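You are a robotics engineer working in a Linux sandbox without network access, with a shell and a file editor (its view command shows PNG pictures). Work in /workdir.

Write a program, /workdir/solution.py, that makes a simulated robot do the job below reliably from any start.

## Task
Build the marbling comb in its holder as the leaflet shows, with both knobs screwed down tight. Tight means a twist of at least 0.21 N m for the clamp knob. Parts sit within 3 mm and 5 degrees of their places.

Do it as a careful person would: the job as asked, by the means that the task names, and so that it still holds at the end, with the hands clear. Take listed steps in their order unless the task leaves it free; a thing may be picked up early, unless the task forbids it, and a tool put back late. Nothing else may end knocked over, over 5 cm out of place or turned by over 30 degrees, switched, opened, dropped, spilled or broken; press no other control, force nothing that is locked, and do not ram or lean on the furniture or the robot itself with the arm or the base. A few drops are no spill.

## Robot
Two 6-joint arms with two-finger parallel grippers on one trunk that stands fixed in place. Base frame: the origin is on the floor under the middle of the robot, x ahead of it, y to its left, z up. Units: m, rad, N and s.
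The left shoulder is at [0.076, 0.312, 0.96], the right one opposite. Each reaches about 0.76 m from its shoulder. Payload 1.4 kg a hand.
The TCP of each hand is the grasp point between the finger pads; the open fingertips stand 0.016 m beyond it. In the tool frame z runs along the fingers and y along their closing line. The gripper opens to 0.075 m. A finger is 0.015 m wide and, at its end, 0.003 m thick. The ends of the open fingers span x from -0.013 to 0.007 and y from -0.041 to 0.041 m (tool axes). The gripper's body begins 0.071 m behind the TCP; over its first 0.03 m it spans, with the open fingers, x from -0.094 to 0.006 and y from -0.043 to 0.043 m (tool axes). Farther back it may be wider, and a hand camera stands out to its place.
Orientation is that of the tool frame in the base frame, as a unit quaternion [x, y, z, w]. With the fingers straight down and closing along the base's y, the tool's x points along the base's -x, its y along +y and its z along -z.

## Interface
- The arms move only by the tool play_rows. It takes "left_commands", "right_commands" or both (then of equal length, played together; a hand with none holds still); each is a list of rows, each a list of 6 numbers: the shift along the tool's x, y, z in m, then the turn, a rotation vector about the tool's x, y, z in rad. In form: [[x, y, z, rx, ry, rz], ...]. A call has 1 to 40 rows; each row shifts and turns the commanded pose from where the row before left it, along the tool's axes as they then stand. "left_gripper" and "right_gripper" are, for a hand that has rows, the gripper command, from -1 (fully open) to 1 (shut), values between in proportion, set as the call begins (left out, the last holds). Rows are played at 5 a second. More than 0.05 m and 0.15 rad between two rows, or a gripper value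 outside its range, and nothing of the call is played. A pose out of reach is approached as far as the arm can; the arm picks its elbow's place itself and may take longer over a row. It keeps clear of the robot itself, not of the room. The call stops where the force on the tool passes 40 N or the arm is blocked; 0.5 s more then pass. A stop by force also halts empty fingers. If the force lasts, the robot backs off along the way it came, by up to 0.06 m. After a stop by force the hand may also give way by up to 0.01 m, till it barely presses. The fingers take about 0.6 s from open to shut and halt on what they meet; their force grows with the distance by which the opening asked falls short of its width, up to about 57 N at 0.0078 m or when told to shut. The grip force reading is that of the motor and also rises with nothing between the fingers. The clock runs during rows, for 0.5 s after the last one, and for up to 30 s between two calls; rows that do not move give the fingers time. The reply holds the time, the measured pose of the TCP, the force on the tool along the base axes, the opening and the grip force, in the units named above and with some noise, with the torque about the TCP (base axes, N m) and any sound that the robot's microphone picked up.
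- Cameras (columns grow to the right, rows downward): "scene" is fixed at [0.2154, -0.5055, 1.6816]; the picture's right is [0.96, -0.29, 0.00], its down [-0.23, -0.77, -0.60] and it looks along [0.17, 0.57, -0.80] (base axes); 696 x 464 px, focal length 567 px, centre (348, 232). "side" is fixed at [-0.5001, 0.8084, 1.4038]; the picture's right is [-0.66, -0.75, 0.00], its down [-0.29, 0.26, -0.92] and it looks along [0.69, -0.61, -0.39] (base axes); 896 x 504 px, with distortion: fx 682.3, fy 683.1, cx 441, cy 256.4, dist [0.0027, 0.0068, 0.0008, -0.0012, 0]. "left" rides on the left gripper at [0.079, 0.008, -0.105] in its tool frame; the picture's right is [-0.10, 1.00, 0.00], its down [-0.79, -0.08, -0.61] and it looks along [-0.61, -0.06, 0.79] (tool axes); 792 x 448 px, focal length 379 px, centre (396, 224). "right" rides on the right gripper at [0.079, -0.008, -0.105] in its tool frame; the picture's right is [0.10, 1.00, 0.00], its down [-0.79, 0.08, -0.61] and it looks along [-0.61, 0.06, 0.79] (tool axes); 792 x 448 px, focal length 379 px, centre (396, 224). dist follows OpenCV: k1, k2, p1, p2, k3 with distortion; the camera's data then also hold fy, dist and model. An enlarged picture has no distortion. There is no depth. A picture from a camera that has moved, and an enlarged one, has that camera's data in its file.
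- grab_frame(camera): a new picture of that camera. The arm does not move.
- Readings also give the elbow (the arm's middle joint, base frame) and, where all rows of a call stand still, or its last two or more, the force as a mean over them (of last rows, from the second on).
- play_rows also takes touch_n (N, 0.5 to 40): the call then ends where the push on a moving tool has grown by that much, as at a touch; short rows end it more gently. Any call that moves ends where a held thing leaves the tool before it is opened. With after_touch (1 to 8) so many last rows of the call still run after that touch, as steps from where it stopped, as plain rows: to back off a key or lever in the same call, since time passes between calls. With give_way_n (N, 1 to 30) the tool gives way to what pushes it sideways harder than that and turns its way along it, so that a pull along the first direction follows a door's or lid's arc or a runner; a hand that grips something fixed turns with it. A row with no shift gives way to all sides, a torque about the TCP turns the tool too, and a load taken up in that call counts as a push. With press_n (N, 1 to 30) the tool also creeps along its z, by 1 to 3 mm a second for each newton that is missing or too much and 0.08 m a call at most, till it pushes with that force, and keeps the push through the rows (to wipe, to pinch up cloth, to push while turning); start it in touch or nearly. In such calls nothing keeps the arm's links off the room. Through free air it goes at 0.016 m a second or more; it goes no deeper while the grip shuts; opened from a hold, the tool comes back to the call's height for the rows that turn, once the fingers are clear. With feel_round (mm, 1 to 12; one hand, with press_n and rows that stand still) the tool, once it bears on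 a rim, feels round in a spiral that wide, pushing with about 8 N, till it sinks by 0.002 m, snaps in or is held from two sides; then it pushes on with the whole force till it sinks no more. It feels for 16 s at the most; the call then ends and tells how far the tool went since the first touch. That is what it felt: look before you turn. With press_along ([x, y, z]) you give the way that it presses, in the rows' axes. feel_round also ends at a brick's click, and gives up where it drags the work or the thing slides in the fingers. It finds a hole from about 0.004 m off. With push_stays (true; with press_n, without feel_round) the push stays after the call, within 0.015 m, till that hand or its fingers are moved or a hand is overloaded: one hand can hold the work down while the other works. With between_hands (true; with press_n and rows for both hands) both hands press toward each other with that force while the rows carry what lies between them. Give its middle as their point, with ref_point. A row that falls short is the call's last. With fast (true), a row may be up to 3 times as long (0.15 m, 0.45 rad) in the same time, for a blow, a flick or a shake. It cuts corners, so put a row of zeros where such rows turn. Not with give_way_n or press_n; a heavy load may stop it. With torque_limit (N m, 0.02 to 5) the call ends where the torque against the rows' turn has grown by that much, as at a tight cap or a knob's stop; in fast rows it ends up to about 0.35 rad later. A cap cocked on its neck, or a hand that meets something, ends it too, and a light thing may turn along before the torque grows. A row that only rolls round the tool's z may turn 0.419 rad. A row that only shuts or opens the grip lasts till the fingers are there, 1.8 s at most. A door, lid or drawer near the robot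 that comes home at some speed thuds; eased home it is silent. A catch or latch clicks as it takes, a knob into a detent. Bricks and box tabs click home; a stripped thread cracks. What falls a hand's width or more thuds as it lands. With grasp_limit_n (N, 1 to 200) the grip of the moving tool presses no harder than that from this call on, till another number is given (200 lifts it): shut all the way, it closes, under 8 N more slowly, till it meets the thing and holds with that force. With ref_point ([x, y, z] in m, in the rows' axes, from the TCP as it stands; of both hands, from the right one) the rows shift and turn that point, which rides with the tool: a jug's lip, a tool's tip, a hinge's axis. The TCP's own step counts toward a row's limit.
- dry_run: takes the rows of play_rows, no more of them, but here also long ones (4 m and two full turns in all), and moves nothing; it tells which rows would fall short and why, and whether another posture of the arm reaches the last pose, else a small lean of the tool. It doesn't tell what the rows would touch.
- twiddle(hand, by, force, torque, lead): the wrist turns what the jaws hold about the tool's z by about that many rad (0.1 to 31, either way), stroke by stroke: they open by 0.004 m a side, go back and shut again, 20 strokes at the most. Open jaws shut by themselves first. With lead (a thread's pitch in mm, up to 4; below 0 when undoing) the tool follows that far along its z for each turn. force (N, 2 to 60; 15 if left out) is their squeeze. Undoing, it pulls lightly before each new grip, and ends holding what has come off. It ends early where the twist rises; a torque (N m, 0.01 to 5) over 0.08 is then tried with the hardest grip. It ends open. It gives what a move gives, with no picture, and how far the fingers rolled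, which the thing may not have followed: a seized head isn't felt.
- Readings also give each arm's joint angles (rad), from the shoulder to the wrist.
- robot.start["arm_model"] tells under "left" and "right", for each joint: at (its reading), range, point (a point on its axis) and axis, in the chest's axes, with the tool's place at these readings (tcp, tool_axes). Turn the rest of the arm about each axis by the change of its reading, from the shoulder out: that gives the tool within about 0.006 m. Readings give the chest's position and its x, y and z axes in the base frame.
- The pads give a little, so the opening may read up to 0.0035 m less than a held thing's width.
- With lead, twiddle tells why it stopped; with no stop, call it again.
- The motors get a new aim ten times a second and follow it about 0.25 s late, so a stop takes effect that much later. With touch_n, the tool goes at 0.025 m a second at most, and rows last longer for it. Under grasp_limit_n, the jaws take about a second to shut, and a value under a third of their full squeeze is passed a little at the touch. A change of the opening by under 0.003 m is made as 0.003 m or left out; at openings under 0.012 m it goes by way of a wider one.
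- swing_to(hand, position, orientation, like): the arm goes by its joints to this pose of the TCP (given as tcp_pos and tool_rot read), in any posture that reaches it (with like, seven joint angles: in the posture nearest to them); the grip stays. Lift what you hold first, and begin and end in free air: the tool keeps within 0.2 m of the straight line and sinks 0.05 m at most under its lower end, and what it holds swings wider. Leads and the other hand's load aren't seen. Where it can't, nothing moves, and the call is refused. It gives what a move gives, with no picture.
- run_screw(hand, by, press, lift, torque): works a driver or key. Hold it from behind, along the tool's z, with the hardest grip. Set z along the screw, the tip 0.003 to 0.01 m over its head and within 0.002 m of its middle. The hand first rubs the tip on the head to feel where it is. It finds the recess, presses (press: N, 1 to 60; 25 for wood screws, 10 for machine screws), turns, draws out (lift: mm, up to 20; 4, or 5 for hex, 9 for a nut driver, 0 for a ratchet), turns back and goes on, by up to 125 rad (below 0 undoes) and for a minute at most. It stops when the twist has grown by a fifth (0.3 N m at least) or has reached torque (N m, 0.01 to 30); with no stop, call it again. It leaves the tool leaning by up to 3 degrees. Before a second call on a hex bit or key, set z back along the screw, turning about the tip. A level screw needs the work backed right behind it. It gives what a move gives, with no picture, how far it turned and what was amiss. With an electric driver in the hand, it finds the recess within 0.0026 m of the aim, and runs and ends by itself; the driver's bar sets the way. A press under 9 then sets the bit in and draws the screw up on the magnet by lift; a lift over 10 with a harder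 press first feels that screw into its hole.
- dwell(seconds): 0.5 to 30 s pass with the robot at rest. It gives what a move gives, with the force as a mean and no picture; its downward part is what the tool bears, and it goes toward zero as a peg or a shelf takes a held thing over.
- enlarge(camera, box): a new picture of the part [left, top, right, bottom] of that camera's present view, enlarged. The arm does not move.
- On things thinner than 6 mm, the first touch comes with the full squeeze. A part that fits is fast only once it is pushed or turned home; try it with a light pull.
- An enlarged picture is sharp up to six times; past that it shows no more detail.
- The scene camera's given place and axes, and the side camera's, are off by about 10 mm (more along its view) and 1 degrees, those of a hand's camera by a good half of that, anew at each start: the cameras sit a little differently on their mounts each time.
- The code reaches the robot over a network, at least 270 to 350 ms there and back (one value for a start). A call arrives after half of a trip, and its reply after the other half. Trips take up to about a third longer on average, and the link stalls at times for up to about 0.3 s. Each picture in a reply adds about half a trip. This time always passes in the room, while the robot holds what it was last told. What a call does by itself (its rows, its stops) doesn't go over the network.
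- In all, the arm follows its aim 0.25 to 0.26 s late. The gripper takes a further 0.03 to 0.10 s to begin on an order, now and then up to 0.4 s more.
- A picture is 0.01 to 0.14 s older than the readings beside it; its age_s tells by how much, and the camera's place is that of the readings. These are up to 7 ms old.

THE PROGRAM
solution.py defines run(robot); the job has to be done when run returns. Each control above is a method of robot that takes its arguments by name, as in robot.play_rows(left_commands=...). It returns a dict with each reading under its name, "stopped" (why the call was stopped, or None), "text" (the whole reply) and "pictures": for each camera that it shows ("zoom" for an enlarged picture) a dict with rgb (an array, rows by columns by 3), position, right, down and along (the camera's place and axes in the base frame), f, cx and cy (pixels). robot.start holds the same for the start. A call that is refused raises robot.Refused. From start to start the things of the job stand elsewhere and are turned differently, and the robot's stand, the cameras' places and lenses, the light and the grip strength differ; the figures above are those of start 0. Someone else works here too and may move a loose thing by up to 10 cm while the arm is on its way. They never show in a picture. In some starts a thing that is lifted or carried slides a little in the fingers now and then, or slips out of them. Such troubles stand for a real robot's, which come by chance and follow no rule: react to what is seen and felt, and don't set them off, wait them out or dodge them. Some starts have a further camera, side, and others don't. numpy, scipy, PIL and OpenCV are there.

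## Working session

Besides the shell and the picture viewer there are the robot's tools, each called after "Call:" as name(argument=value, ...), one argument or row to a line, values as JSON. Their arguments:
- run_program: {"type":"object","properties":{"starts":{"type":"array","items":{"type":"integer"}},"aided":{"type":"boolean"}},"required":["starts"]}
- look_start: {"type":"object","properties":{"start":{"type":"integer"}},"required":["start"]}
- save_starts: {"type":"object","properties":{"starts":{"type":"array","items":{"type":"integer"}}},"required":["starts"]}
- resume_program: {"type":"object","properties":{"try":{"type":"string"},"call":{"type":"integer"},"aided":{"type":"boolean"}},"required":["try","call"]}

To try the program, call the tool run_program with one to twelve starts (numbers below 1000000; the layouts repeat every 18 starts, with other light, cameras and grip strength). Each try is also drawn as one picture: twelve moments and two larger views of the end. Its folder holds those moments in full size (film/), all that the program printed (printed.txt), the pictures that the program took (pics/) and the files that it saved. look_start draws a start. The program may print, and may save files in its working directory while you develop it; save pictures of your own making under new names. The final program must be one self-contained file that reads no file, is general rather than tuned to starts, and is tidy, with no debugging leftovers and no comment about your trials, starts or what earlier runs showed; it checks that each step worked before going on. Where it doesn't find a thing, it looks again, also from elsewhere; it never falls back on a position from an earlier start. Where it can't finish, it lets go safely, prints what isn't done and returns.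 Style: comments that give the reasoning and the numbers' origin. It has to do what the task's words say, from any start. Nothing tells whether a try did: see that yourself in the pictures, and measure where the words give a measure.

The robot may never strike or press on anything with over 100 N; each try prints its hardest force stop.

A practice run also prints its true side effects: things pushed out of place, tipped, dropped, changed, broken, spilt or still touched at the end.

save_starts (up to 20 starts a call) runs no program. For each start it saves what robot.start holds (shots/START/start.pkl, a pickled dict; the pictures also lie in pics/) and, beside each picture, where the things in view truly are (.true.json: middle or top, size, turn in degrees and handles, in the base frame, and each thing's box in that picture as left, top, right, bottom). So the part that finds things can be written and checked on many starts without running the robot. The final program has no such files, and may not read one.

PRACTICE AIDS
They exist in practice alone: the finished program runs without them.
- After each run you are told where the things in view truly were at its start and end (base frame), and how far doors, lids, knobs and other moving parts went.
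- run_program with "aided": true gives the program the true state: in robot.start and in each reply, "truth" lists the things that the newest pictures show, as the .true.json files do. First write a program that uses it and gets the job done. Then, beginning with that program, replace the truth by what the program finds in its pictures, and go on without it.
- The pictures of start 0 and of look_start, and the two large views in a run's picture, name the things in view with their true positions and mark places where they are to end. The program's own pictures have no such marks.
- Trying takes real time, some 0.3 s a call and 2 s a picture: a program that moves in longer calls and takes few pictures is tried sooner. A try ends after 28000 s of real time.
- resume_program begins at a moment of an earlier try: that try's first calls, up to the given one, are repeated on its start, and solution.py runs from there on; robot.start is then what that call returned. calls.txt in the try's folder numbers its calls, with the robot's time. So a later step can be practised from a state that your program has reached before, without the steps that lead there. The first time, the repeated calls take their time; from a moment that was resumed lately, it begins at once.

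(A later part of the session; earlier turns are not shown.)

```bash
cd /workdir; ls runs/023_start85 | head -50; for s in 74 76 77 78 80 81 83 85 88; do echo "== $s"; grep -E "^(twist|seated knob|ROOM)" runs/023_start$s/log.txt | tr -s ' ' | awk '/^twist/{printf "%s(%s) ", $NF,$2; next}{print ""; print}' ; done | cut -c1-260
```

```text
calls.txt
film
film.png
kept.pkl
log.txt
pics
printed.txt
solution.py
state_done0.pkl
state_done1.pkl
state_done10.pkl
state_done11.pkl
state_done12.pkl
state_done13.pkl
state_done14.pkl
state_done15.pkl
state_done16.pkl
state_done17.pkl
state_done18.pkl
state_done2.pkl
state_done3.pkl
state_done4.pkl
state_done5.pkl
state_done6.pkl
state_done7.pkl
state_done8.pkl
state_done9.pkl
state_near.pkl
state_on0.pkl
state_on1.pkl
state_snug0.pkl
state_snug1.pkl
state_survey.pkl
views.pkl
== 74

ROOM right 45 -60 79
0.11(72.1) 0.18(74.7) 0.22(77.1) 0.21(79.2) 0.35(81.8) 0.18(84.2) 0.21(86.6) 0.23(89.2) 0.26(91.5) 0.29(94.1) 0.22(96.3) 0.2(98.8) 0.33(100.9) 0.26(103.7) 0.31(106.1) 0.34(108.3) 0.35(110.9) 0.37(113.5) 
seated knob 0.96 221 0 [-1.4 1.3 0.8 -0.2 0.2 9.9]

ROOM left 45 -75 21
0.04(9.8) 0.05(11.5) 0.06(14.2) 0.04(16.9) 0.08(19.1) 0.08(21.5) 0.08(23.9) 0.1(26.5) 0.08(29.1) 0.08(31.5) 0.12(34.1) 0.12(36.4) 0.16(38.9) 0.14(41.3) 0.12(44.1) 0.14(46.2) 0.14(49.0) 0.2(51.0) 0.22(53.8) 0.24(56.2) 0.26(58.6) 0.26(61.1) 0.24(63.4) 0.26(66.1)
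seated knob 0.93 192 0 [-0. -0. -0.7 -0.1 0. 30.2]
== 76

ROOM right 45 -58 81
0.06(37.3) 0.09(39.8) 0.12(42.0) 0.09(44.8) 0.1(46.9) 0.12(49.6) 0.14(51.8) 0.13(54.4) 0.16(56.7) 0.15(59.2) 0.17(61.9) 0.14(64.4) 0.18(66.9) 0.15(69.0) 0.17(71.5) 0.17(74.2) 0.18(76.4) 0.22(79.2) 0.24(81.5) 0.21(84.1) 0.27(86.3) 0.28(88.5) 0.28(91.1) 0.32(93.
seated knob 0.95 197 0 [-0.8 -0.3 -0.1 -0.2 -0.4 14.6]

ROOM left 45 -75 24
0.03(8.1) 0.02(10.3) 0.03(12.4) 0.03(15.0) 0.09(17.6) 0.07(19.7) 0.1(22.3) 0.11(24.9) 0.1(27.3) 0.13(29.7) 0.13(32.3) 0.15(34.7) 0.21(37.1) 0.2(39.7) 0.22(42.4) 0.15(44.6) 0.2(46.9) 0.22(49.4) 0.35(51.7) 0.31(54.4) 0.32(56.8) 0.37(59.2) 0.34(62.0) 0.35(64.1) 
seated knob 0.98 227 0 [ 0.2 -1.1 -0.7 -0.1 -0.3 -2.6]
== 77

ROOM right 55 -53 86
0.1(136.7) 0.1(1.6) 0.18(3.8) 0.18(6.2) 0.2(8.6) 0.2(10.9) 0.18(13.4) 0.16(15.7) 0.28(18.1) 0.24(20.6) 0.32(23.2) 0.31(25.7) 0.34(28.2) 0.36(30.3) 0.38(32.6) 
seated knob 0.94 199 0 [ -0.7 -0.2 -0.2 0.2 -0.4 -11.4]

ROOM left 50 -90 47
0.07(136.3) 0.05(1.5) 0.08(3.8) -0.02(6.6) 0.03(9.2) 0.02(11.4) 0.05(14.1) 0.05(16.3) 0.07(18.9) 0.08(21.5) 0.03(23.8) -0.02(26.1) 0.16(28.7) 0.06(31.1) 0.08(33.6) 0.03(35.8) 0.07(38.4) 0.02(40.9) 0.01(43.4) 0.07(46.0) 0.05(48.1) 0.1(50.7) 0.1(53.4) 0.14(56.2)
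seated knob 0.97 226 0 [-2.1 -1.4 0.9 -0.1 0.3 25.7]
== 78

ROOM right 45 -30 63
0.04(46.4) 0.04(48.6) 0.05(51.3) 0.07(53.7) 0.06(56.0) 0.07(58.5) 0.07(61.2) 0.08(63.6) 0.08(66.1) 0.12(68.1) 0.1(70.6) 0.11(73.4) 0.14(75.7) 0.17(78.4) 0.13(80.8) 0.13(83.1) 0.14(85.8) 0.17(88.1) 0.13(90.5) 0.12(1.3) 0.2(3.6) 0.23(5.7) 0.44(8.2) 0.25(10.3) 0.
seated knob 0.94 194 0 [-1.2 -0.7 0.2 -0.2 -0.4 33.6]

ROOM left 45 -64 29
-0.02(74.4) -0.0(76.7) -0.0(78.9) 0.01(81.6) -0.03(84.1) 0.02(86.6) 0.02(89.1) 0.01(91.4) 0.05(64.9) 0.03(67.4) 0.07(69.4) 0.05(72.4) 0.05(74.6) 0.08(77.0) 0.09(79.4) 0.08(82.1) 0.09(84.3) 0.15(87.0) 0.11(89.1) 0.08(2.5) 0.17(4.6) 0.19(7.1) 0.18(9.6) 0.21(11.6
seated knob 0.98 202 0 [-0.4 -0.3 0.1 0.1 -0.3 -8.6]
== 80

ROOM right 45 -22 74
0.09(29.3) 0.15(31.6) 0.17(34.0) 0.11(36.4) 0.14(38.7) 0.16(41.3) 0.15(43.5) 0.15(46.2) 0.15(48.7) 0.19(51.2) 0.21(53.8) 0.22(55.9) 0.21(58.5) 0.2(61.1) 0.2(63.4) 0.28(65.7) 0.33(68.6) 0.2(70.8) 0.25(73.4) 0.22(75.8) 0.25(78.6) 0.33(80.7) 0.27(83.0) 0.35(85.3)
seated knob 0.95 197 0 [-1.3 0.7 0.3 0.1 -0.3 27.8]

seated knob 0.2 48 0 [ -0.5 0.6 4.9 0.4 -0.6 -15. ]

ROOM left 45 -79 58
0.1(37.1) 0.01(39.1) 0.05(41.5) 0.1(44.5) 0.05(46.5) 0.09(49.1) 0.1(51.2) 0.09(53.3) 0.16(56.1) 0.12(59.1) 0.12(61.4) 0.16(63.6) 0.18(66.1) 0.2(68.8) 0.21(71.2) 0.19(73.5) 0.26(76.1) 0.26(78.2) 0.43(80.7) 0.26(83.2) 0.29(85.4) 0.43(88.3) 0.36(90.2) 
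seated knob 0.94 195 0 [-0. -0.2 0.1 0. 0.2 12.4]
== 81

ROOM right 60 -24 69
0.02(69.9) 0.05(72.3) 0.02(75.1) 0.05(77.2) 0.04(80.1) 0.0(82.5) 0.07(84.9) 0.06(87.4) 0.04(90.2) 0.05(92.5) 0.08(4.4) 0.08(6.5) 0.05(9.0) 0.07(11.6) 0.1(14.1) 0.15(16.5) 0.13(18.8) 0.12(21.3) 0.11(23.7) 0.16(26.2) 0.15(28.8) 0.12(31.5) 0.15(33.7) 0.16(36.3) 0
seated knob 0.97 206 0 [-0.8 0. -0.3 -0.1 -0.5 32.1]

ROOM left 45 -57 36
-0.04(92.5) 0.03(1.3) 0.13(3.8) 0.02(6.2) 0.12(8.9) 0.0(11.1) 0.11(13.6) 0.01(16.5) 0.12(18.2) 0.08(20.9) 0.13(23.5) 0.04(26.2) 0.13(28.7) 0.08(31.1) 0.09(33.4) -0.01(35.9) 0.07(38.2) 0.1(41.3) 0.07(43.5) 0.04(46.2) 0.09(48.2) 0.17(50.8) 0.12(53.2) 0.06(56.0) 
seated knob 0.97 225 0 [-0.6 0.1 0.1 0. -0.2 -8.6]
== 83

ROOM right 45 -56 80
0.09(33.2) 0.09(35.9) 0.07(38.4) 0.09(40.5) 0.06(43.1) 0.09(45.5) 0.1(48.3) 0.09(50.7) 0.12(53.5) 0.13(55.8) 0.14(58.4) 0.14(60.7) 0.11(63.2) 0.19(65.7) 0.14(68.1) 0.15(70.4) 0.15(72.8) 0.2(75.5) 0.18(77.5) 0.21(80.2) 0.25(82.7) 0.26(84.9) 0.29(87.4) 0.27(90.0
seated knob 0.95 221 0 [-2. 0.8 0.9 -0.1 0.3 16.8]

ROOM left 45 -74 25
0.2(92.6) 0.15(0.7) 0.14(3.0) 0.14(5.3) 0.17(7.9) 0.22(10.2) 0.12(12.9) 0.21(15.2) 0.22(17.9) 0.25(20.1) 0.23(22.3) 0.24(25.1) 0.31(27.5) 0.3(29.9) 0.28(32.1) 0.31(34.8) 0.3(37.2) 0.3(39.9) 0.31(42.1) 0.33(44.7) 0.36(47.2) 0.38(49.7) 
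seated knob 0.96 198 0 [-0.3 -0. 0.1 0.1 0.1 16.3]
== 85

ROOM right 45 -38 58
0.16(9.3) 0.3(11.5) 0.32(14.0) 0.34(16.4) 0.34(18.6) 0.36(21.1) 0.38(23.6) 
seated knob 0.91 189 0 [-0.8 -0.4 -0.1 0.2 -0.6 31.1]

ROOM left 60 -70 23
0.03(22.7) 0.06(25.0) 0.06(27.4) 0.05(30.0) 0.07(32.5) 0.06(34.8) 0.09(37.5) 0.07(39.5) 0.08(42.0) 0.11(44.6) 0.08(47.1) 0.11(49.5) 0.1(51.9) 0.09(54.4) 0.1(57.2) 0.1(59.5) 0.09(62.1) 0.13(64.3) 0.13(67.0) 0.11(69.0) 0.19(71.9) 0.09(74.3) 0.15(76.4) 0.16(79.0)
seated knob 0.93 219 0 [ 0. -0.3 -0.2 0.1 -0.4 17. ]
== 88

ROOM right 45 -28 65
0.05(49.2) 0.07(51.3) 0.03(54.1) 0.04(56.6) 0.1(59.3) 0.12(61.2) 0.1(64.0) 0.1(66.3) 0.12(69.0) 0.12(71.4) 0.1(73.7) 0.13(76.3) 0.14(78.7) 0.14(81.0) 0.11(83.7) 0.12(86.1) 0.17(88.6) 0.21(91.1) 0.1(1.2) 0.12(3.3) 0.17(5.6) 0.2(7.7) 0.26(10.5) 0.25(12.8) 0.25(1
seated knob 0.87 180 0 [ 0. -0.2 -0.4 0. 0.2 -6. ]

ROOM left 45 -62 31
0.06(17.9) 0.04(20.1) 0.08(22.6) 0.05(25.1) 0.05(27.6) 0.07(30.1) 0.07(32.5) 0.09(34.7) 0.03(37.6) 0.11(40.1) 0.15(42.7) 0.11(44.8) 0.14(47.5) 0.13(50.0) 0.11(52.5) 0.14(54.9) 0.14(57.7) 0.16(60.0) 0.17(62.3) 0.17(64.8) 0.18(67.6) 0.25(70.1) 0.21(72.3) 0.21(75
seated knob 0.98 203 0 [-0.6 -0.1 0.2 0.2 0.2 -9.3]
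```

```bash
cd /workdir; ls runs | tail -30; cat dev/sv.py
```

```text
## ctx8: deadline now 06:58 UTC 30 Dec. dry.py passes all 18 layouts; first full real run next
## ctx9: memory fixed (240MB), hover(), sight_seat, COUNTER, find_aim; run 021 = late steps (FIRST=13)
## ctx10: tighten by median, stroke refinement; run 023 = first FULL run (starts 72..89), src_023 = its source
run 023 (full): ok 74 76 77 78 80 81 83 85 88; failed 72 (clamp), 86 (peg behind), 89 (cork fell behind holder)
020_start46
020_start47
020_start48
020_start50
020_start52
021_start54
021_start55
021_start56
021_start58
021_start59
021_start61
021_start63
021_start65
021_start66
021_start67
021_start69
021_start70
022_start4
023_start72
023_start74
023_start76
023_start77
023_start78
023_start80
023_start81
023_start83
023_start85
023_start86
023_start88
023_start89
from common import *
import sys,time
from sol import *
def mkview(rgb,pose,f=379.3,cx=396,cy=224,white=None):
    return View(dict(rgb=rgb,f=f,cx=cx,cy=cy,right=[1,0,0],down=[0,1,0],along=[0,0,1],position=[0,0,0]),pose,white)
def survey(s):
    d=pickle.load(open(glob.glob(f'/workdir/runs/00[89]_start{s}/survey.pkl')[0],'rb')); V=[]
    for r in d['views']:
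        v=mkview(r['rgb'],Pose(r['p'],r['R'])); v.covered=np.unpackbits(r['covered']).reshape(448,792)>0; v.side=r['side']; V.append(v)
    return level(d['x'][:3],d['x'][3]),V
def top(V,z,x0=0.25,x1=0.85,y0=-0.55,y1=0.55,res=0.002):
    xs=np.arange(x1,x0,-res); ys=np.arange(y1,y0,-res); X=grid(xs,ys,[z]); C=[]; W=[]
    for v in V:
        uv=v.project(X); ok=v.shows(uv); c=v.sample('rgb',uv)/v.white*190; d=X-v.pose.p
        C.append(c); W.append(ok*(np.abs(d[:,2])/norm(d))**8/norm(d)**2)
    C=np.array(C); W=np.array(W); W=(W/(W.max(0)+1e-12))**6
    return np.clip((C*W[...,None]).sum(0)/(W.sum(0)[:,None]+1e-9),0,255).astype(np.uint8).reshape(len(xs),len(ys),3)
def dots(v,things,scale=1,others=(),im=None):
    im=cv2.resize(np.clip((v.rgb/65025.)**.75*255,0,255).astype(np.uint8),None,fx=scale,fy=scale,interpolation=cv2.INTER_CUBIC) if im is None else im
    for t in things:
        P,T=outline(v,t,others)
        for uv in v.project(t.pose@P): cv2.circle(im,tuple(int(round(x)) for x in ((uv+0.5)*scale-0.5)*8),5,(0,255,0),-1,cv2.LINE_AA,3)
    return im
def crop(v,things,X,w,size=(390,300)):
    k=size[0]/(v.f*w/norm(X-v.pose.p)); c=v.project(X); M=np.array([[k,0,size[0]/2-k*c[0]],[0,k,size[1]/2-k*c[1]]])
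    im=cv2.warpAffine(np.clip((v.rgb/65025.)**.7*255,0,255).astype(np.uint8),M,size,flags=cv2.INTER_CUBIC)
    for t in things:
        P,T=outline(v,t)
        for uv in v.project(t.pose@P): cv2.circle(im,tuple(int(round(x)) for x in (M@np.r_[uv,1])*8),6,(0,255,0),-1,cv2.LINE_AA,3)
    return im
def zooms(path):
    d=pickle.load(open(path,'rb')); V=[]
    for r in d['views']:
        v=mkview(r['rgb'],Pose(r['p'],r['R']),r['f'],*(r['c']+.5),white=r['white']); h,w=r['rgb'].shape[:2]; v.covered=np.unpackbits(r['covered'])[:h*w].reshape(h,w)>0; v.side=r['side']; V.append(v)
    return level(d['x'][:3],d['x'][3]),V
def shapefit(views,make,x0,sig,pose,spread,reaches=(10,6,4,3,3),others=(),free=0.0006):
    """make(x)->solids ; joint fit of shape, pose and a small per-view image shift"""
    x=np.array(x0,float); n=len(x); sig=np.array(sig,float); spread=np.array(spread,float); y=np.zeros(6); sh=np.zeros((len(views),2))
    def P(y): return pose.turned(y[3:],pose.p)+y[:3]
    for reach in reaches:
        th=Thing(Shape('',make(x)),P(y)); rows=[]
        for k,v in enumerate(views):
            eye=th.pose.inv@v.pose.p; sl=max(1,v.f/379/2.5)
            def pts(x): return [np.concatenate(c) for c in zip(*[e for s in make(x) for e in s.edges(eye)])]
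            p,t=pts(x); W=th.pose@p; seen=v.shows(v.project(W),3)&~th.hides(v.pose.p,W,-0.3*MM)
            for o in others: seen&=~o.hides(v.pose.p,W)
            if seen.sum()<10: continue
            c0=v.centre.copy(); v.centre=c0+sh[k]
            nrm,pl,st=find_edges(v,W[seen],t[seen]@th.pose.R.T,reach*sl); f0=(v.project(W[seen])*nrm).sum(1); J=np.zeros((seen.sum(),n+6+2*len(views)))
            for i in range(n):
                for e in (1e-4,-1e-4):
                    q=pts(x+e*np.eye(n)[i])[0]
                    if len(q)==len(p): J[:,i]=((v.project(th.pose@q[seen])*nrm).sum(1)-f0)/e; break
            for i in range(6): J[:,n+i]=((v.project(P(y+1e-6*np.eye(6)[i])@p[seen])*nrm).sum(1)-f0)/1e-6
            J[:,n+6+2*k:n+8+2*k]=nrm; v.centre=c0
            rows.append((J/sl,(pl-f0[:,None])/sl,st))
        J,G,S=map(np.concatenate,zip(*rows)); d=np.zeros(J.shape[1])
        s=np.r_[sig,spread,np.repeat([free*v.f/norm(v.pose.p-pose.p) for v in views],2)]; cur=np.r_[x-x0,y,sh.ravel()]
        for it in range(1,8):
            w_=max(.8,reach*.6**it); g=G-(J@d)[:,None]; W=np.minimum(S/12,1)/(1+(g/w_)**2)**2; pk=np.arange(len(g)),W.argmax(1)
            A=J.T*W[pk]/w_**2; d+=np.linalg.solve(A@J+np.diag(s**-2.),A@g[pk]-(cur+d)/s**2)
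        x+=d[:n]; y+=d[n:n+6]; sh+=d[n+6:].reshape(-1,2)
    print('share',round(np.mean((np.abs(g[pk])<1.2)&(S[pk]>0)),2),'x',x.round(2),'p',P(y).p,'rot',(turn_vector(P(y).R)/DEG).round(1))
    return Thing(Shape('',make(x)),P(y)),sh
def replay(run):
    """all hand views of a run, as recorded (pose by the calibration of that moment)"""
    recs=pickle.load(open(run+'/views.pkl','rb')); fs=[f for f in sorted(glob.glob(run+'/pics/*.png'),key=lambda f:int(f.split('/')[-1].split('_')[0])) if not f.split('/')[-1].startswith('000') and 'scene' not in f and 'side' not in f]
    assert len(fs)>=len(recs),(len(fs),len(recs))
    class L:
        def __len__(s): return len(recs)
        def __getitem__(s,i):
            r=recs[i]; v=View(load_pic(fs[i]),Pose(r['p'],r['R']),r['white']); v.side,v.angles,v.opening=r['side'],r['angles'],r['opening']
            v.mount=Pose(*r['mount']) if 'mount' in r else nominal_mount(v.side)
            v.covered=finger_cover(v,v.mount,v.opening); return v
    return L()
class _R: start=load_start(0)
def bench(layout):
    """a Bench as after the survey of that layout, and its views"""
    path=sorted(glob.glob(f'/workdir/runs/01[1-3]_start{layout+18}/survey.pkl'))[-1]; H,V=zooms(path); d=pickle.load(open(path,'rb'))
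    b=Bench(_R); b.calibration.holder=H
    for h,(o,p,R,w) in d['arms'].items(): a=b.arms[h]; a.offsets,a.mount,a.white=o,Pose(p,R),w
    b.x=d['x']; return b,V
LAYOUTS=[k for k in range(18) if glob.glob(f'/workdir/runs/01[1-3]_start{k+18}/survey.pkl')]
def work(layout):
    """a Work with the things found (cached), and the survey's views"""
    b,V=bench(layout); b.__class__=globals().get('Builder',Handler); S={x.name:x for x in (THICK,THIN,PEG,KNOB,CORK,CLAMP,BLOCK,RACK,LEAFLET)}
    T=[Thing(S[n],Pose(p,R)) for n,p,R in pickle.load(open(f'/workdir/v/things{layout}.pkl','rb'))]
    b.loose,b.leaflet=T[:-1],T[-1]; return b,V
SHAPES={x.name:x for x in list(globals().values()) if isinstance(x,Shape)}
def sheet(run,picks=None,n=3,out='/workdir/v/k.png',scale=.8,over=True):
    """the kept views of a run with their fitted things drawn in"""
    if not run.startswith('/'): run=glob.glob(f'/workdir/runs/{run.replace("_","_start")}')[0]
    K=pickle.load(open(run+'/kept.pkl','rb')); L=replay(run); ims=[]
    K=K if picks is None else K[picks] if isinstance(picks,slice) else [k for k in K if k[0] in picks]
    for i,ts in K:
        v=L[i]; T=[Thing(SHAPES[a],Pose(p,R)) for a,p,R in ts if a in SHAPES]
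        im=dots(v,T if over else [],scale*792/v.size[0])[::-1,::-1].copy(); cv2.putText(im,str(i),(5,20),0,.7,(255,0,255),2); ims.append(im)
    montage(ims,n,out); return [k[0] for k in K]
def kept(run,i):
    run=glob.glob(f'/workdir/runs/{run.replace("_","_start")}')[0]; K=pickle.load(open(run+'/kept.pkl','rb'))
    return replay(run)[i],[Thing(SHAPES[a],Pose(p,R)) for j,ts in K if j==i for a,p,R in ts]
class _Rob:
    Refused=RuntimeError; calls=0
    def __init__(s): s.start=load_start(0)
    def dwell(s,**k): return dict(load_start(0))
def state(run,name):
    """the Builder at a checkpoint of a run (arms read as in start 0), and all its views"""
    r=glob.glob(f'/workdir/runs/{run.replace("_","_start")}')[0]; b=restore(Builder,_Rob(),pickle.load(open(f'{r}/state_{name}.pkl','rb')))
    for a in b.arms.values(): a.read=a.aim
    return b,replay(r)
def plain(run,picks,n=3,scale=.55):
    L=replay(glob.glob(f'/workdir/runs/{run.replace("_","_start")}')[0]); ims=[]
    for i in picks:
        v=L[i]; im=dots(v,[],scale*792/v.size[0])[::-1,::-1].copy(); cv2.putText(im,str(i),(5,20),0,.7,(255,0,255),2); ims.append(im)
    montage(ims,n,'/workdir/v/k.png')
```

```bash
cd /workdir; for s in 74 76 77 78 80 81 83 85 88; do echo "== $s"; grep -E "^(twist|ROOM|END)" runs/023_start$s/log.txt | tr -s ' ' | awk '/^twist/{a[++n]=$NF; next}{if(n){printf "n=%d last:",n; for(i=(n>8?n-7:1);i<=n;i++) printf " %s",a[i]; print ""}; n=0}' ; done; cat runs/023_start85/printed.txt | head -20; tail -3 runs/023_start85/calls.txt; ls runs/023_start85/film
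```

```text
== 74
n=18 last: 0.22 0.2 0.33 0.26 0.31 0.34 0.35 0.37
n=29 last: 0.26 0.24 0.26 0.26 0.3 0.32 0.4 0.42
== 76
n=30 last: 0.28 0.32 0.27 0.3 0.3 0.32 0.35 0.39
n=24 last: 0.2 0.22 0.35 0.31 0.32 0.37 0.34 0.35
== 77
n=15 last: 0.16 0.28 0.24 0.32 0.31 0.34 0.36 0.38
n=67 last: 0.08 0.09 0.13 0.14 0.15 0.13 0.75 0.67
== 78
n=31 last: 0.25 0.29 0.34 0.29 0.34 0.29 0.35 0.39
n=34 last: 0.25 0.26 0.23 0.29 0.29 0.31 0.36 0.37
== 80
n=25 last: 0.2 0.25 0.22 0.25 0.33 0.27 0.35 0.38
n=23 last: 0.19 0.26 0.26 0.43 0.26 0.29 0.43 0.36
== 81
n=48 last: 0.31 0.34 0.3 0.43 0.29 0.27 0.4 0.44
n=54 last: 0.18 0.17 0.22 0.25 0.22 0.23 0.6 0.76
== 83
n=31 last: 0.27 0.28 0.23 0.33 0.34 0.37 0.33 0.52
n=22 last: 0.28 0.31 0.3 0.3 0.31 0.33 0.36 0.38
== 85
n=7 last: 0.16 0.3 0.32 0.34 0.34 0.36 0.38
n=50 last: 0.24 0.24 0.27 0.3 0.28 0.28 0.36 0.36
== 88
n=30 last: 0.26 0.25 0.25 0.24 0.29 0.32 0.35 0.37
n=48 last: 0.27 0.28 0.31 0.3 0.29 0.31 0.42 0.36
The comb is built and both knobs are tight.
971 2125.9 s enlarge
972 2130.6 s play_rows
973 2134.4 s play_rows
00_0s.png
01_54s.png
02_129s.png
03_206s.png
04_323s.png
05_497s.png
06_757s.png
07_954s.png
08_1179s.png
09_1455s.png
10_1796s.png
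11_2135s.png
```

View /workdir/runs/023_start85/film.png

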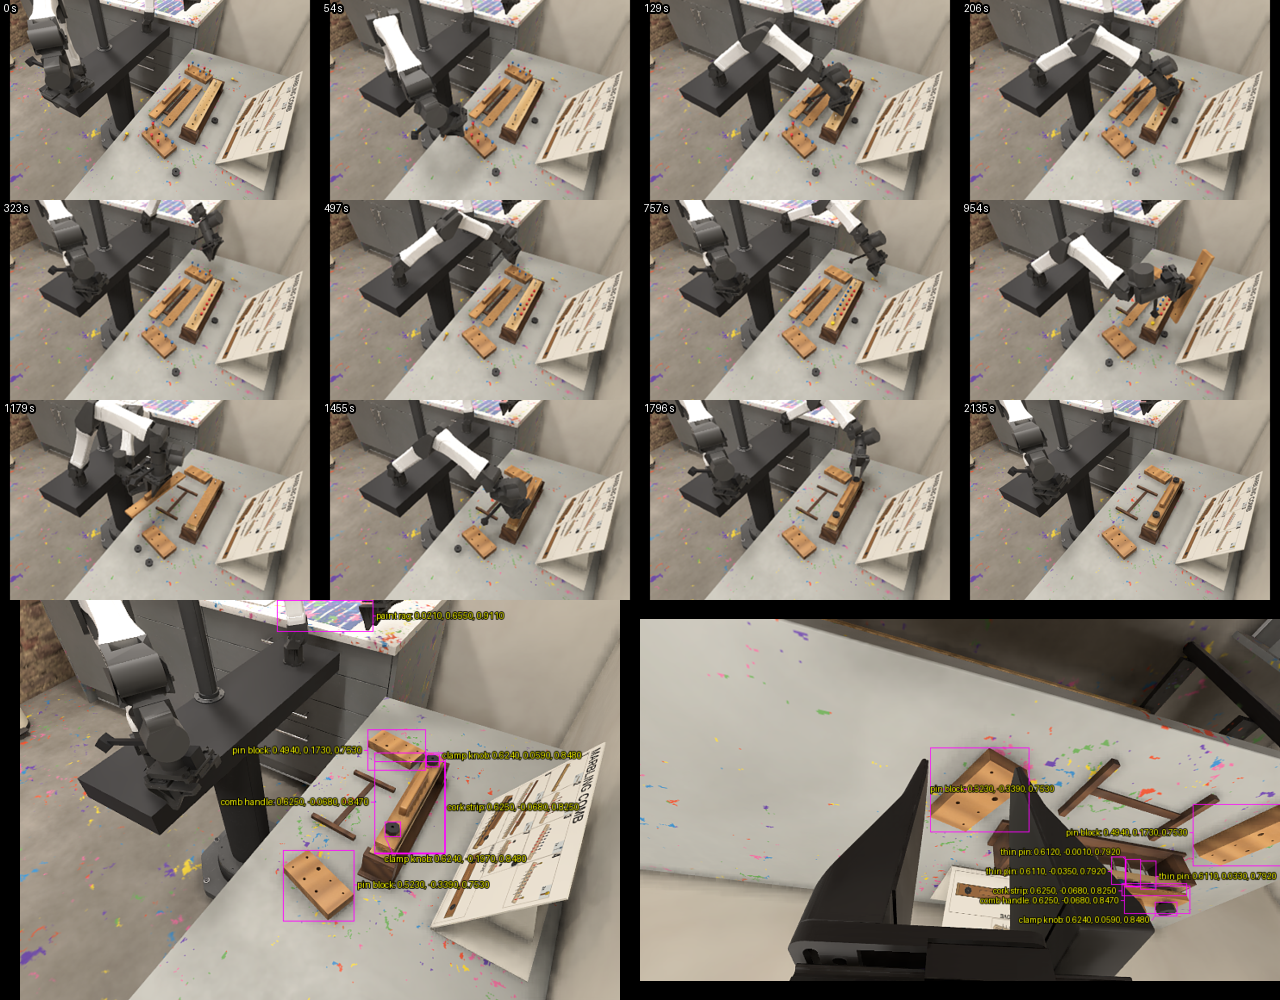

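```bash
cd /workdir; for s in 77 81; do echo "== $s"; sed -n '/CHECKPOINT on1/,$p' runs/023_start$s/log.txt | grep -E "^(twist|ROOM|END|stroke|knob|took|STOP)" | tr -s ' ' | cut -c1-130 | awk '/^twist/{n++; if(n%3 && n<44) next} {print}' | tail -48; done
```

```text
== 77
stroke 12 134.9 0.7 29.4 [-2.29 -0.43 0.3 ] [-0.04 -0.06 0.03] False
took knob 31.0 29.4
stroke 13 135.4 0.3 29.4 [-0.75 -0.11 1.54] [0.06 0.02 0.02] False
took knob 31.0 29.4
stroke 14 134.6 0.7 29.4 [ 0.48 -0.22 0.76] [0.09 0.11 0.2 ] True
knob 0.92 219 [-2.3 -0.2 0.8] 0.7
took knob 31.0 29.4
twist 3.8 0.9 29.1 [ 2.24 -1.51 1.07] [-0.13 0.14 0.11] 0.08
twist 11.4 0.9 29.1 [ 2.71 -1.92 -0.76] [ 0.08 -0.01 0.05] 0.02
twist 18.9 0.9 29.1 [ 2.53 -1.87 -0.27] [0.05 0.06 0.1 ] 0.07
twist 26.1 1.2 29.1 [ 1.82 -0.89 0.53] [-0.05 0.13 0.01] -0.02
twist 33.6 1.2 29.1 [ 1.12 -0.92 0.75] [-0.06 0.07 0.11] 0.08
twist 40.9 1.4 29.1 [ 1.5 -1.33 -0.36] [-0.05 -0.1 0.05] 0.02
twist 48.1 1.6 29.1 [ 1.45 -0.36 -0.5 ] [-0.13 -0.09 0.08] 0.05
twist 56.2 1.1 29.1 [ 0.95 -0.68 -1.31] [-0.02 -0.13 0.17] 0.14
twist 63.6 1.2 29.1 [ 0.77 -0.54 -1.3 ] [-0.14 -0.08 0.09] 0.06
twist 71.0 1.3 29.1 [-0.51 -0.4 -1.83] [-0.04 -0.18 0.11] 0.08
twist 78.4 1.4 29.1 [-0.94 0.14 -1.94] [-0.05 -0.11 0.16] 0.13
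twist 85.9 1.4 29.1 [-1.08 -0.22 -2.27] [-0.09 -0.13 0.18] 0.15
twist 93.4 1.4 29.1 [-0.69 -0.26 -2.49] [-0.19 -0.16 0.13] 0.1
twist 101.0 1.3 29.1 [-0.14 -0.62 -0.8 ] [ 0.02 -0.02 0.06] 0.03
twist 105.9 1.4 29.1 [-1.86 -0.73 -1.61] [-0.1 -0.06 0.05] 0.02
twist 108.5 1.2 29.1 [-2.15 -0.21 -1.37] [-0.07 -0.07 0.17] 0.14
twist 110.9 1.4 29.1 [-1.76 -0.02 -2.08] [-0.11 -0.13 0.31] 0.28
twist 113.6 1.2 29.1 [-1.94 -0.39 -1.96] [-0.14 -0.04 0.08] 0.05
twist 115.8 1.5 29.1 [-1.75 -0.3 0.15] [-0.1 -0.11 0.08] 0.05
twist 118.6 1.2 29.1 [-2.26 -0.48 0.05] [-0.14 -0.09 0.13] 0.1
twist 121.1 1.2 29.1 [-2.08 -0.41 0.11] [-0.11 -0.06 0.19] 0.16
twist 123.3 1.5 29.1 [-2.29 -0.16 0.08] [-0.08 -0.06 0.19] 0.16
twist 125.9 1.4 29.1 [-0.2 -0.25 0.03] [ 0.05 -0.1 0.14] 0.11
twist 128.7 1.1 29.1 [-2.46 -0.46 -0.34] [-0.16 -0.05 0.21] 0.18
twist 131.0 1.3 29.1 [-2.17 -0.29 0.08] [-0.04 -0.06 0.17] 0.14
twist 133.6 1.2 29.1 [-2.03 -0.79 -0.17] [ 0.02 -0.05 0.19] 0.16
twist 136.4 0.9 29.1 [-3.53 -0.58 0.06] [-0.05 -0.06 0.19] 0.16
knob 0.88 189 [-0.8 -0.5 0.3] -0.3
took knob 31.0 29.1
twist 1.2 1.0 28.8 [ 0.78 -2.13 3.59] [-0.23 0.06 0.1 ] 0.07
twist 3.5 1.2 28.8 [ 1.86 -1.98 2.71] [-0.19 0.1 0.09] 0.06
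twist 5.8 1.5 28.8 [ 0.62 -1.43 2.04] [-0.19 -0.07 0.1 ] 0.07
twist 8.1 1.7 28.8 [ 0.73 -1.5 1.98] [-0.14 -0.11 0.11] 0.08
twist 10.6 1.7 28.8 [ 0.76 -1.51 1.41] [-0.18 -0.1 0.12] 0.09
twist 12.7 2.1 28.8 [-0.27 -0.89 2.17] [-0.23 -0.13 0.16] 0.13
twist 15.4 1.9 28.8 [ 0.39 -1.55 2.02] [-0.07 -0.11 0.17] 0.14
twist 17.7 2.1 28.8 [-0.61 -0.89 2.15] [-0.27 -0.14 0.18] 0.15
twist 20.3 2.0 28.8 [-1.01 0.24 1.53] [-0.1 -0.11 0.16] 0.13
twist 21.8 3.0 29.1 [-0.18 -1.64 0.38] [0.18 0.04 0.78] 0.75
twist 24.3 2.9 29.4 [-1.08 -2.09 3.07] [0.03 0.03 0.7 ] 0.67
END [] 2099.2 240 241
== 81
stroke 14 90.2 0.6 29.4 [-0.72 -0.01 1.23] [ 0.06 -0.03 -0.02] False
took knob 31.0 29.4
stroke 15 89.8 0.8 29.4 [-1.31 0. -0.33] [-0.07 -0.09 0.02] False
took knob 31.0 29.4
stroke 16 90.1 0.7 29.4 [-1.43 -0.74 -0.04] [0. 0.06 0.02] False
knob 0.98 232 [-0.3 -0.3 2.5] -10.7
took knob 31.0 29.4
stroke 17 90.2 0.6 29.4 [ 1. -0.56 0.5 ] [0.02 0.09 0.01] False
took knob 31.0 29.4
stroke 18 90.0 0.6 29.4 [-0.86 -0.3 -0.1 ] [-0.1 0.08 0.01] False
took knob 31.0 29.4
stroke 19 89.9 0.7 29.4 [-2.36 -0.57 -0.01] [0. 0. 0.02] False
took knob 31.0 29.0
stroke 20 90.2 0.5 29.0 [-0.07 -0.01 0.96] [0.03 0.08 0.02] False
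took knob 31.0 29.4
stroke 21 89.4 1.1 29.4 [-0.12 0.02 0.49] [0.02 0.05 0.1 ] False
took knob 31.0 29.0
stroke 22 90.3 0.8 30.8 [-0.89 -0.61 -0.02] [-0.07 0.03 0.02] True
knob 0.98 232 [-0.5 0.2 0.6] 21.9
took knob 31.0 29.4
twist 3.8 1.0 29.0 [ 2.01 -1. 2.35] [-0.05 0.24 0.15] 0.13
twist 11.1 1.2 29.0 [ 0.29 -0.47 1.56] [-0.1 -0.06 0.02] 0.0
twist 18.2 1.6 29.0 [-0.48 0.08 2.03] [-0.13 -0.09 0.14] 0.12
twist 26.2 1.1 29.0 [-0.28 -0.5 -0.01] [-0.04 -0.11 0.06] 0.04
twist 33.4 1.4 29.0 [-1.32 0.1 -0.01] [-0.13 -0.15 0.11] 0.09
twist 41.3 1.1 29.0 [-1.15 -0.75 0.42] [ 0. -0.15 0.12] 0.1
twist 48.2 1.7 29.0 [-1.63 -0.17 -0.08] [-0.11 -0.08 0.11] 0.09
twist 56.0 1.4 29.0 [-1.63 -0.38 0.5 ] [-0.17 -0.11 0.08] 0.06
twist 63.3 1.5 29.0 [-0.45 -0.08 0.32] [-0.11 0.08 0.11] 0.09
twist 71.0 1.4 29.0 [0.13 0.02 1.05] [0.08 0.16 0.19] 0.17
twist 78.4 1.4 29.0 [-0.76 -0.06 0.2 ] [0.01 0.1 0.12] 0.1
knob 0.98 208 [1.3 0.1 0.7] -10.7
took knob 31.0 29.4
twist 5.8 1.4 29.0 [ 2.41 -0.97 1. ] [-0.14 0.23 0.08] 0.06
twist 13.0 1.7 29.0 [ 0.58 -1.02 1.05] [-0.22 -0.11 0.09] 0.07
twist 20.1 2.1 29.0 [ 1.88 -0.72 0.7 ] [-0.13 -0.09 0.23] 0.21
twist 25.0 2.3 29.0 [-1.08 0.03 1.46] [-0.11 -0.12 0.23] 0.21
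twist 27.5 2.3 29.0 [ 2.25 -0.93 1.01] [-0.05 0.09 0.24] 0.22
twist 30.0 2.2 29.0 [ 1.35 -0.76 1.05] [-0.15 -0.08 0.17] 0.15
twist 32.4 2.4 29.0 [ 0.37 -0.32 0.4 ] [-0.11 -0.09 0.2 ] 0.18
twist 35.1 2.2 29.0 [-1.24 0.09 0.46] [-0.14 -0.1 0.19] 0.17
twist 37.6 2.2 29.0 [ 0.16 -0.61 0.48] [-0.1 -0.15 0.24] 0.22
twist 39.9 2.3 29.0 [-0.06 -0.25 0.48] [-0.11 -0.17 0.27] 0.25
twist 42.4 2.4 29.0 [ 0.05 -0.36 1.63] [-0.08 -0.1 0.24] 0.22
twist 44.9 2.4 29.0 [-1.15 0.18 0.23] [-0.02 -0.08 0.25] 0.23
twist 46.3 3.4 29.0 [-1.64 -1.07 -0.09] [ 0.15 -0.05 0.62] 0.6
twist 48.4 3.9 29.4 [ 2.6 -2.28 0.03] [0.1 0.05 0.78] 0.76
END [] 2524.1 319 242
```

```bash
cd /workdir/dev; cat t50.py; python t50.py '023*' 2>&1 | tail -5; ls -t ../v | head -3
```

```text
import re,glob,sys,numpy as np,cv2
runs=sys.argv[1]; S=[]
for f in sorted(glob.glob(f'/workdir/runs/{runs}_start*/log.txt')):
    cur=None
    for l in open(f):
        if l.startswith('ROOM'): cur=[]; S.append((f.split('start')[1].split('/')[0]+l.split()[1][0],cur)); base=0; last=0
        if l.startswith(('stroke','twist','over')) and cur is not None:
            v=[float(x) for x in re.findall(r'-?\d+\.?\d*',l)]
            if l.startswith('stroke'): base+=last; last=v[1]; cur.append((base+last,v[9],v[3],0))
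            else: last=v[0]; cur.append((base+last,v[8],v[2],1+l.startswith('over')))
W,H=460,230; ims=[]
for n,c in S:
    if len(c)<8: continue
    c=np.array(c); im=np.full((H,W,3),255,np.uint8); x=(c[:,0]-c[-1,0])*1.2+W-20
    for t in (0,.2,.4,.6): cv2.line(im,(0,int(H-30-t*300)),(W,int(H-30-t*300)),(200,200,200))
    for a in range(0,400,45): cv2.line(im,(int(W-20-a*1.2),0),(int(W-20-a*1.2),H),(230,230,230))
    for X,(a,t,o,k) in zip(x,c):
        cv2.circle(im,(int(X),int(H-30-t*300)),3 if k==0 else 2,[(0,0,255),(0,0,0),(255,0,255)][int(k)],-1); cv2.circle(im,(int(X),int(60-(o-28.5)*15)),1,(255,100,0),-1)
    cv2.putText(im,f'{n} {c[-1,0]:.0f}',(5,15),0,.5,(0,100,0),1); ims.append(cv2.copyMakeBorder(im,1,1,1,1,0))
while len(ims)%3: ims.append(ims[0]*0)
cv2.imwrite('/workdir/v/k.png',np.vstack([np.hstack(ims[i:i+3]) for i in range(0,len(ims),3)]))
k.png
a.png
stop14.pkl
```

```bash
cd /workdir/dev; python t50.py 023 2>&1 | tail -5
```

```text
(no output)
```

View /workdir/v/k.png

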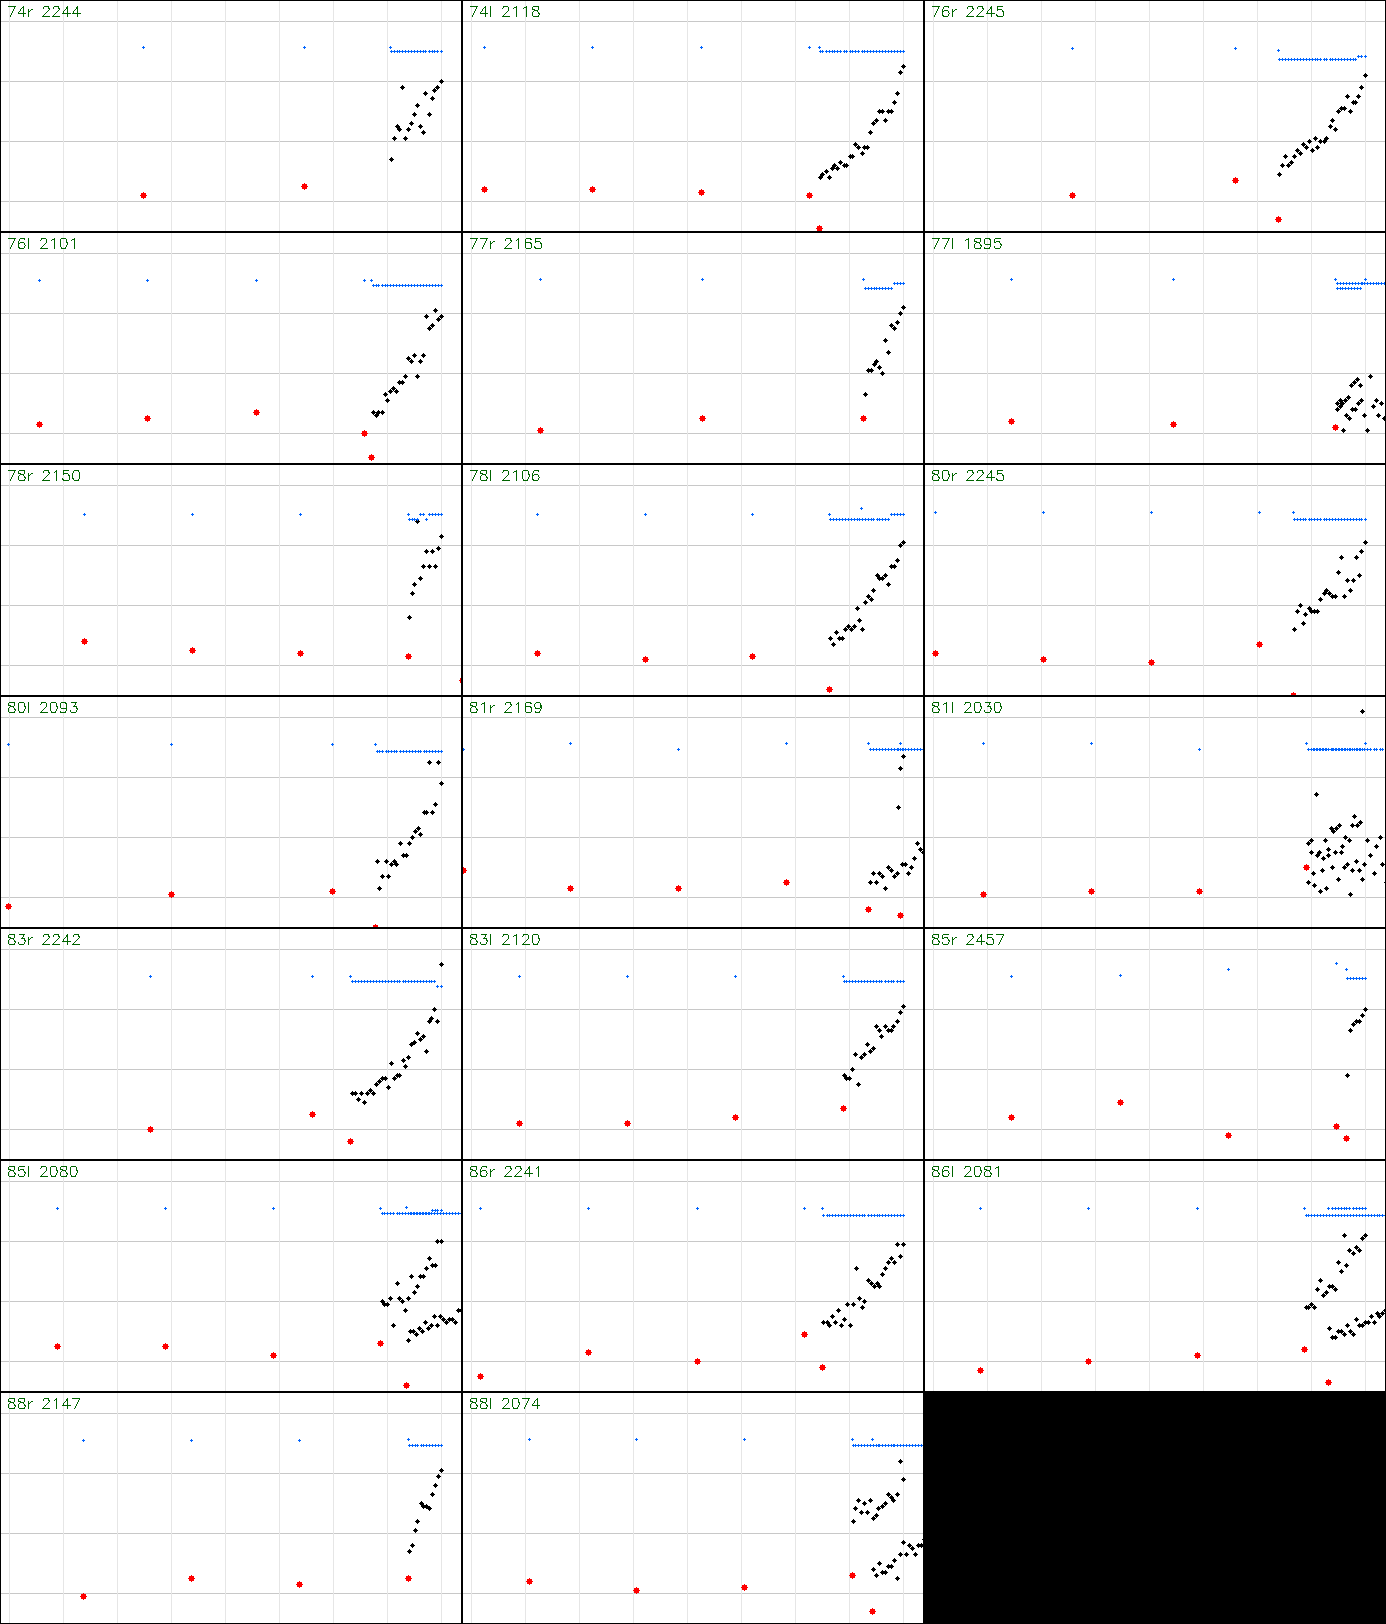

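```bash
cd /workdir; for s in 74 76 77 78 80 81 83 85 88 89 86 72; do echo "== $s L$((s%18))"; grep -E "^(TROUBLE|STEP)" runs/023_start$s/log.txt | sed -E 's/persist:[0-9]+\///; s/:[0-9]+//g' | awk '/^STEP/{st=$2; next}{k=st": "substr($0,9,110); if(k==p){c++} else {if(p)print p" x"c; p=k;c=1}} END{if(p)print p" x"c}'; done
```

```text
== 74 L2
14: a guide peg has slipped out of the fingers insert/fetch_for/fetch/set_down/go/check_load x1
== 76 L4
15: the left fingers missed a cork strip lay/fetch_strip/hand_over/grasp x1
15: the hands find no place to meet lay/fetch_strip/hand_over/meeting x1
15: a cork strip does not seem to sit in its place lay/confirm x1
15: a cork strip does not go home recover/review x1
16: a clamp bar does not seem to sit in its place lay/confirm x1
== 77 L5
16: a clamp bar does not seem to sit in its place lay/confirm x1
16: a clamp bar does not go home recover/review x3
== 78 L6
2: something is in the way of the right hand insert/fetch_for/fetch/take/descend x1
15: a cork strip does not seem to sit in its place lay/confirm x1
16: a clamp bar does not seem to sit in its place lay/confirm x1
16: the right hand stopped on its way: fell short recover/empty_hands/park/go x1
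== 80 L8
18: a knob is not in the hand as it should be screw_on/lower_over/sight_part x1
== 81 L9
15: a knob has been moved bring_knobs_near/fetch/take/hover x1
== 83 L11
15: a cork strip does not seem to sit in its place lay/confirm x1
16: a clamp bar does not seem to sit in its place lay/confirm x1
== 85 L13
== 88 L16
16: a clamp bar does not go over its stud lay/lower_over x1
16: a clamp bar does not seem to sit in its place lay/confirm x1
== 89 L17
15: a cork strip does not seem to sit in its place lay/confirm x1
15: a cork strip is not where it was lay/fetch_strip/fetch/inspect x5
== 86 L14
13: a clamp bar is out of reach insert/fetch_for/fetch/rake/fetch x1
13: a guide peg is not where it was insert/fetch_for/fetch/inspect x1
14: no guide peg is in sight insert/fetch_for/find x1
14: a clamp bar is out of reach insert/fetch_for/fetch/rake/fetch x1
14: a guide peg is not where it was insert/fetch_for/fetch/inspect x1
14: a clamp bar is out of reach insert/fetch_for/fetch/rake/fetch x1
14: no guide peg is in sight insert/fetch_for/find x1
14: a clamp bar is out of reach insert/fetch_for/fetch/rake/fetch x1
15: a knob is not where it was bring_knobs_near/fetch/inspect x1
15: a knob is not where it was bring_knobs_near/fetch/rake/inspect x2
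15: a cork strip does not seem to sit in its place lay/confirm x1
16: a clamp bar does not seem to sit in its place lay/confirm x1
== 72 L0
14: the left camera has no view of its work insert/fetch_for/fetch/inspect/view_of/viewpoint x1
15: a cork strip does not seem to sit in its place lay/confirm x1
16: the right hand stopped on its way: stopped in row 16 (left hand): the arm was blocked (arm near the other arm) x1
16: a clamp bar does not seem to sit in its place lay/confirm x1
16: a clamp bar is not where it was lay/fetch_strip/fetch/inspect x4
```

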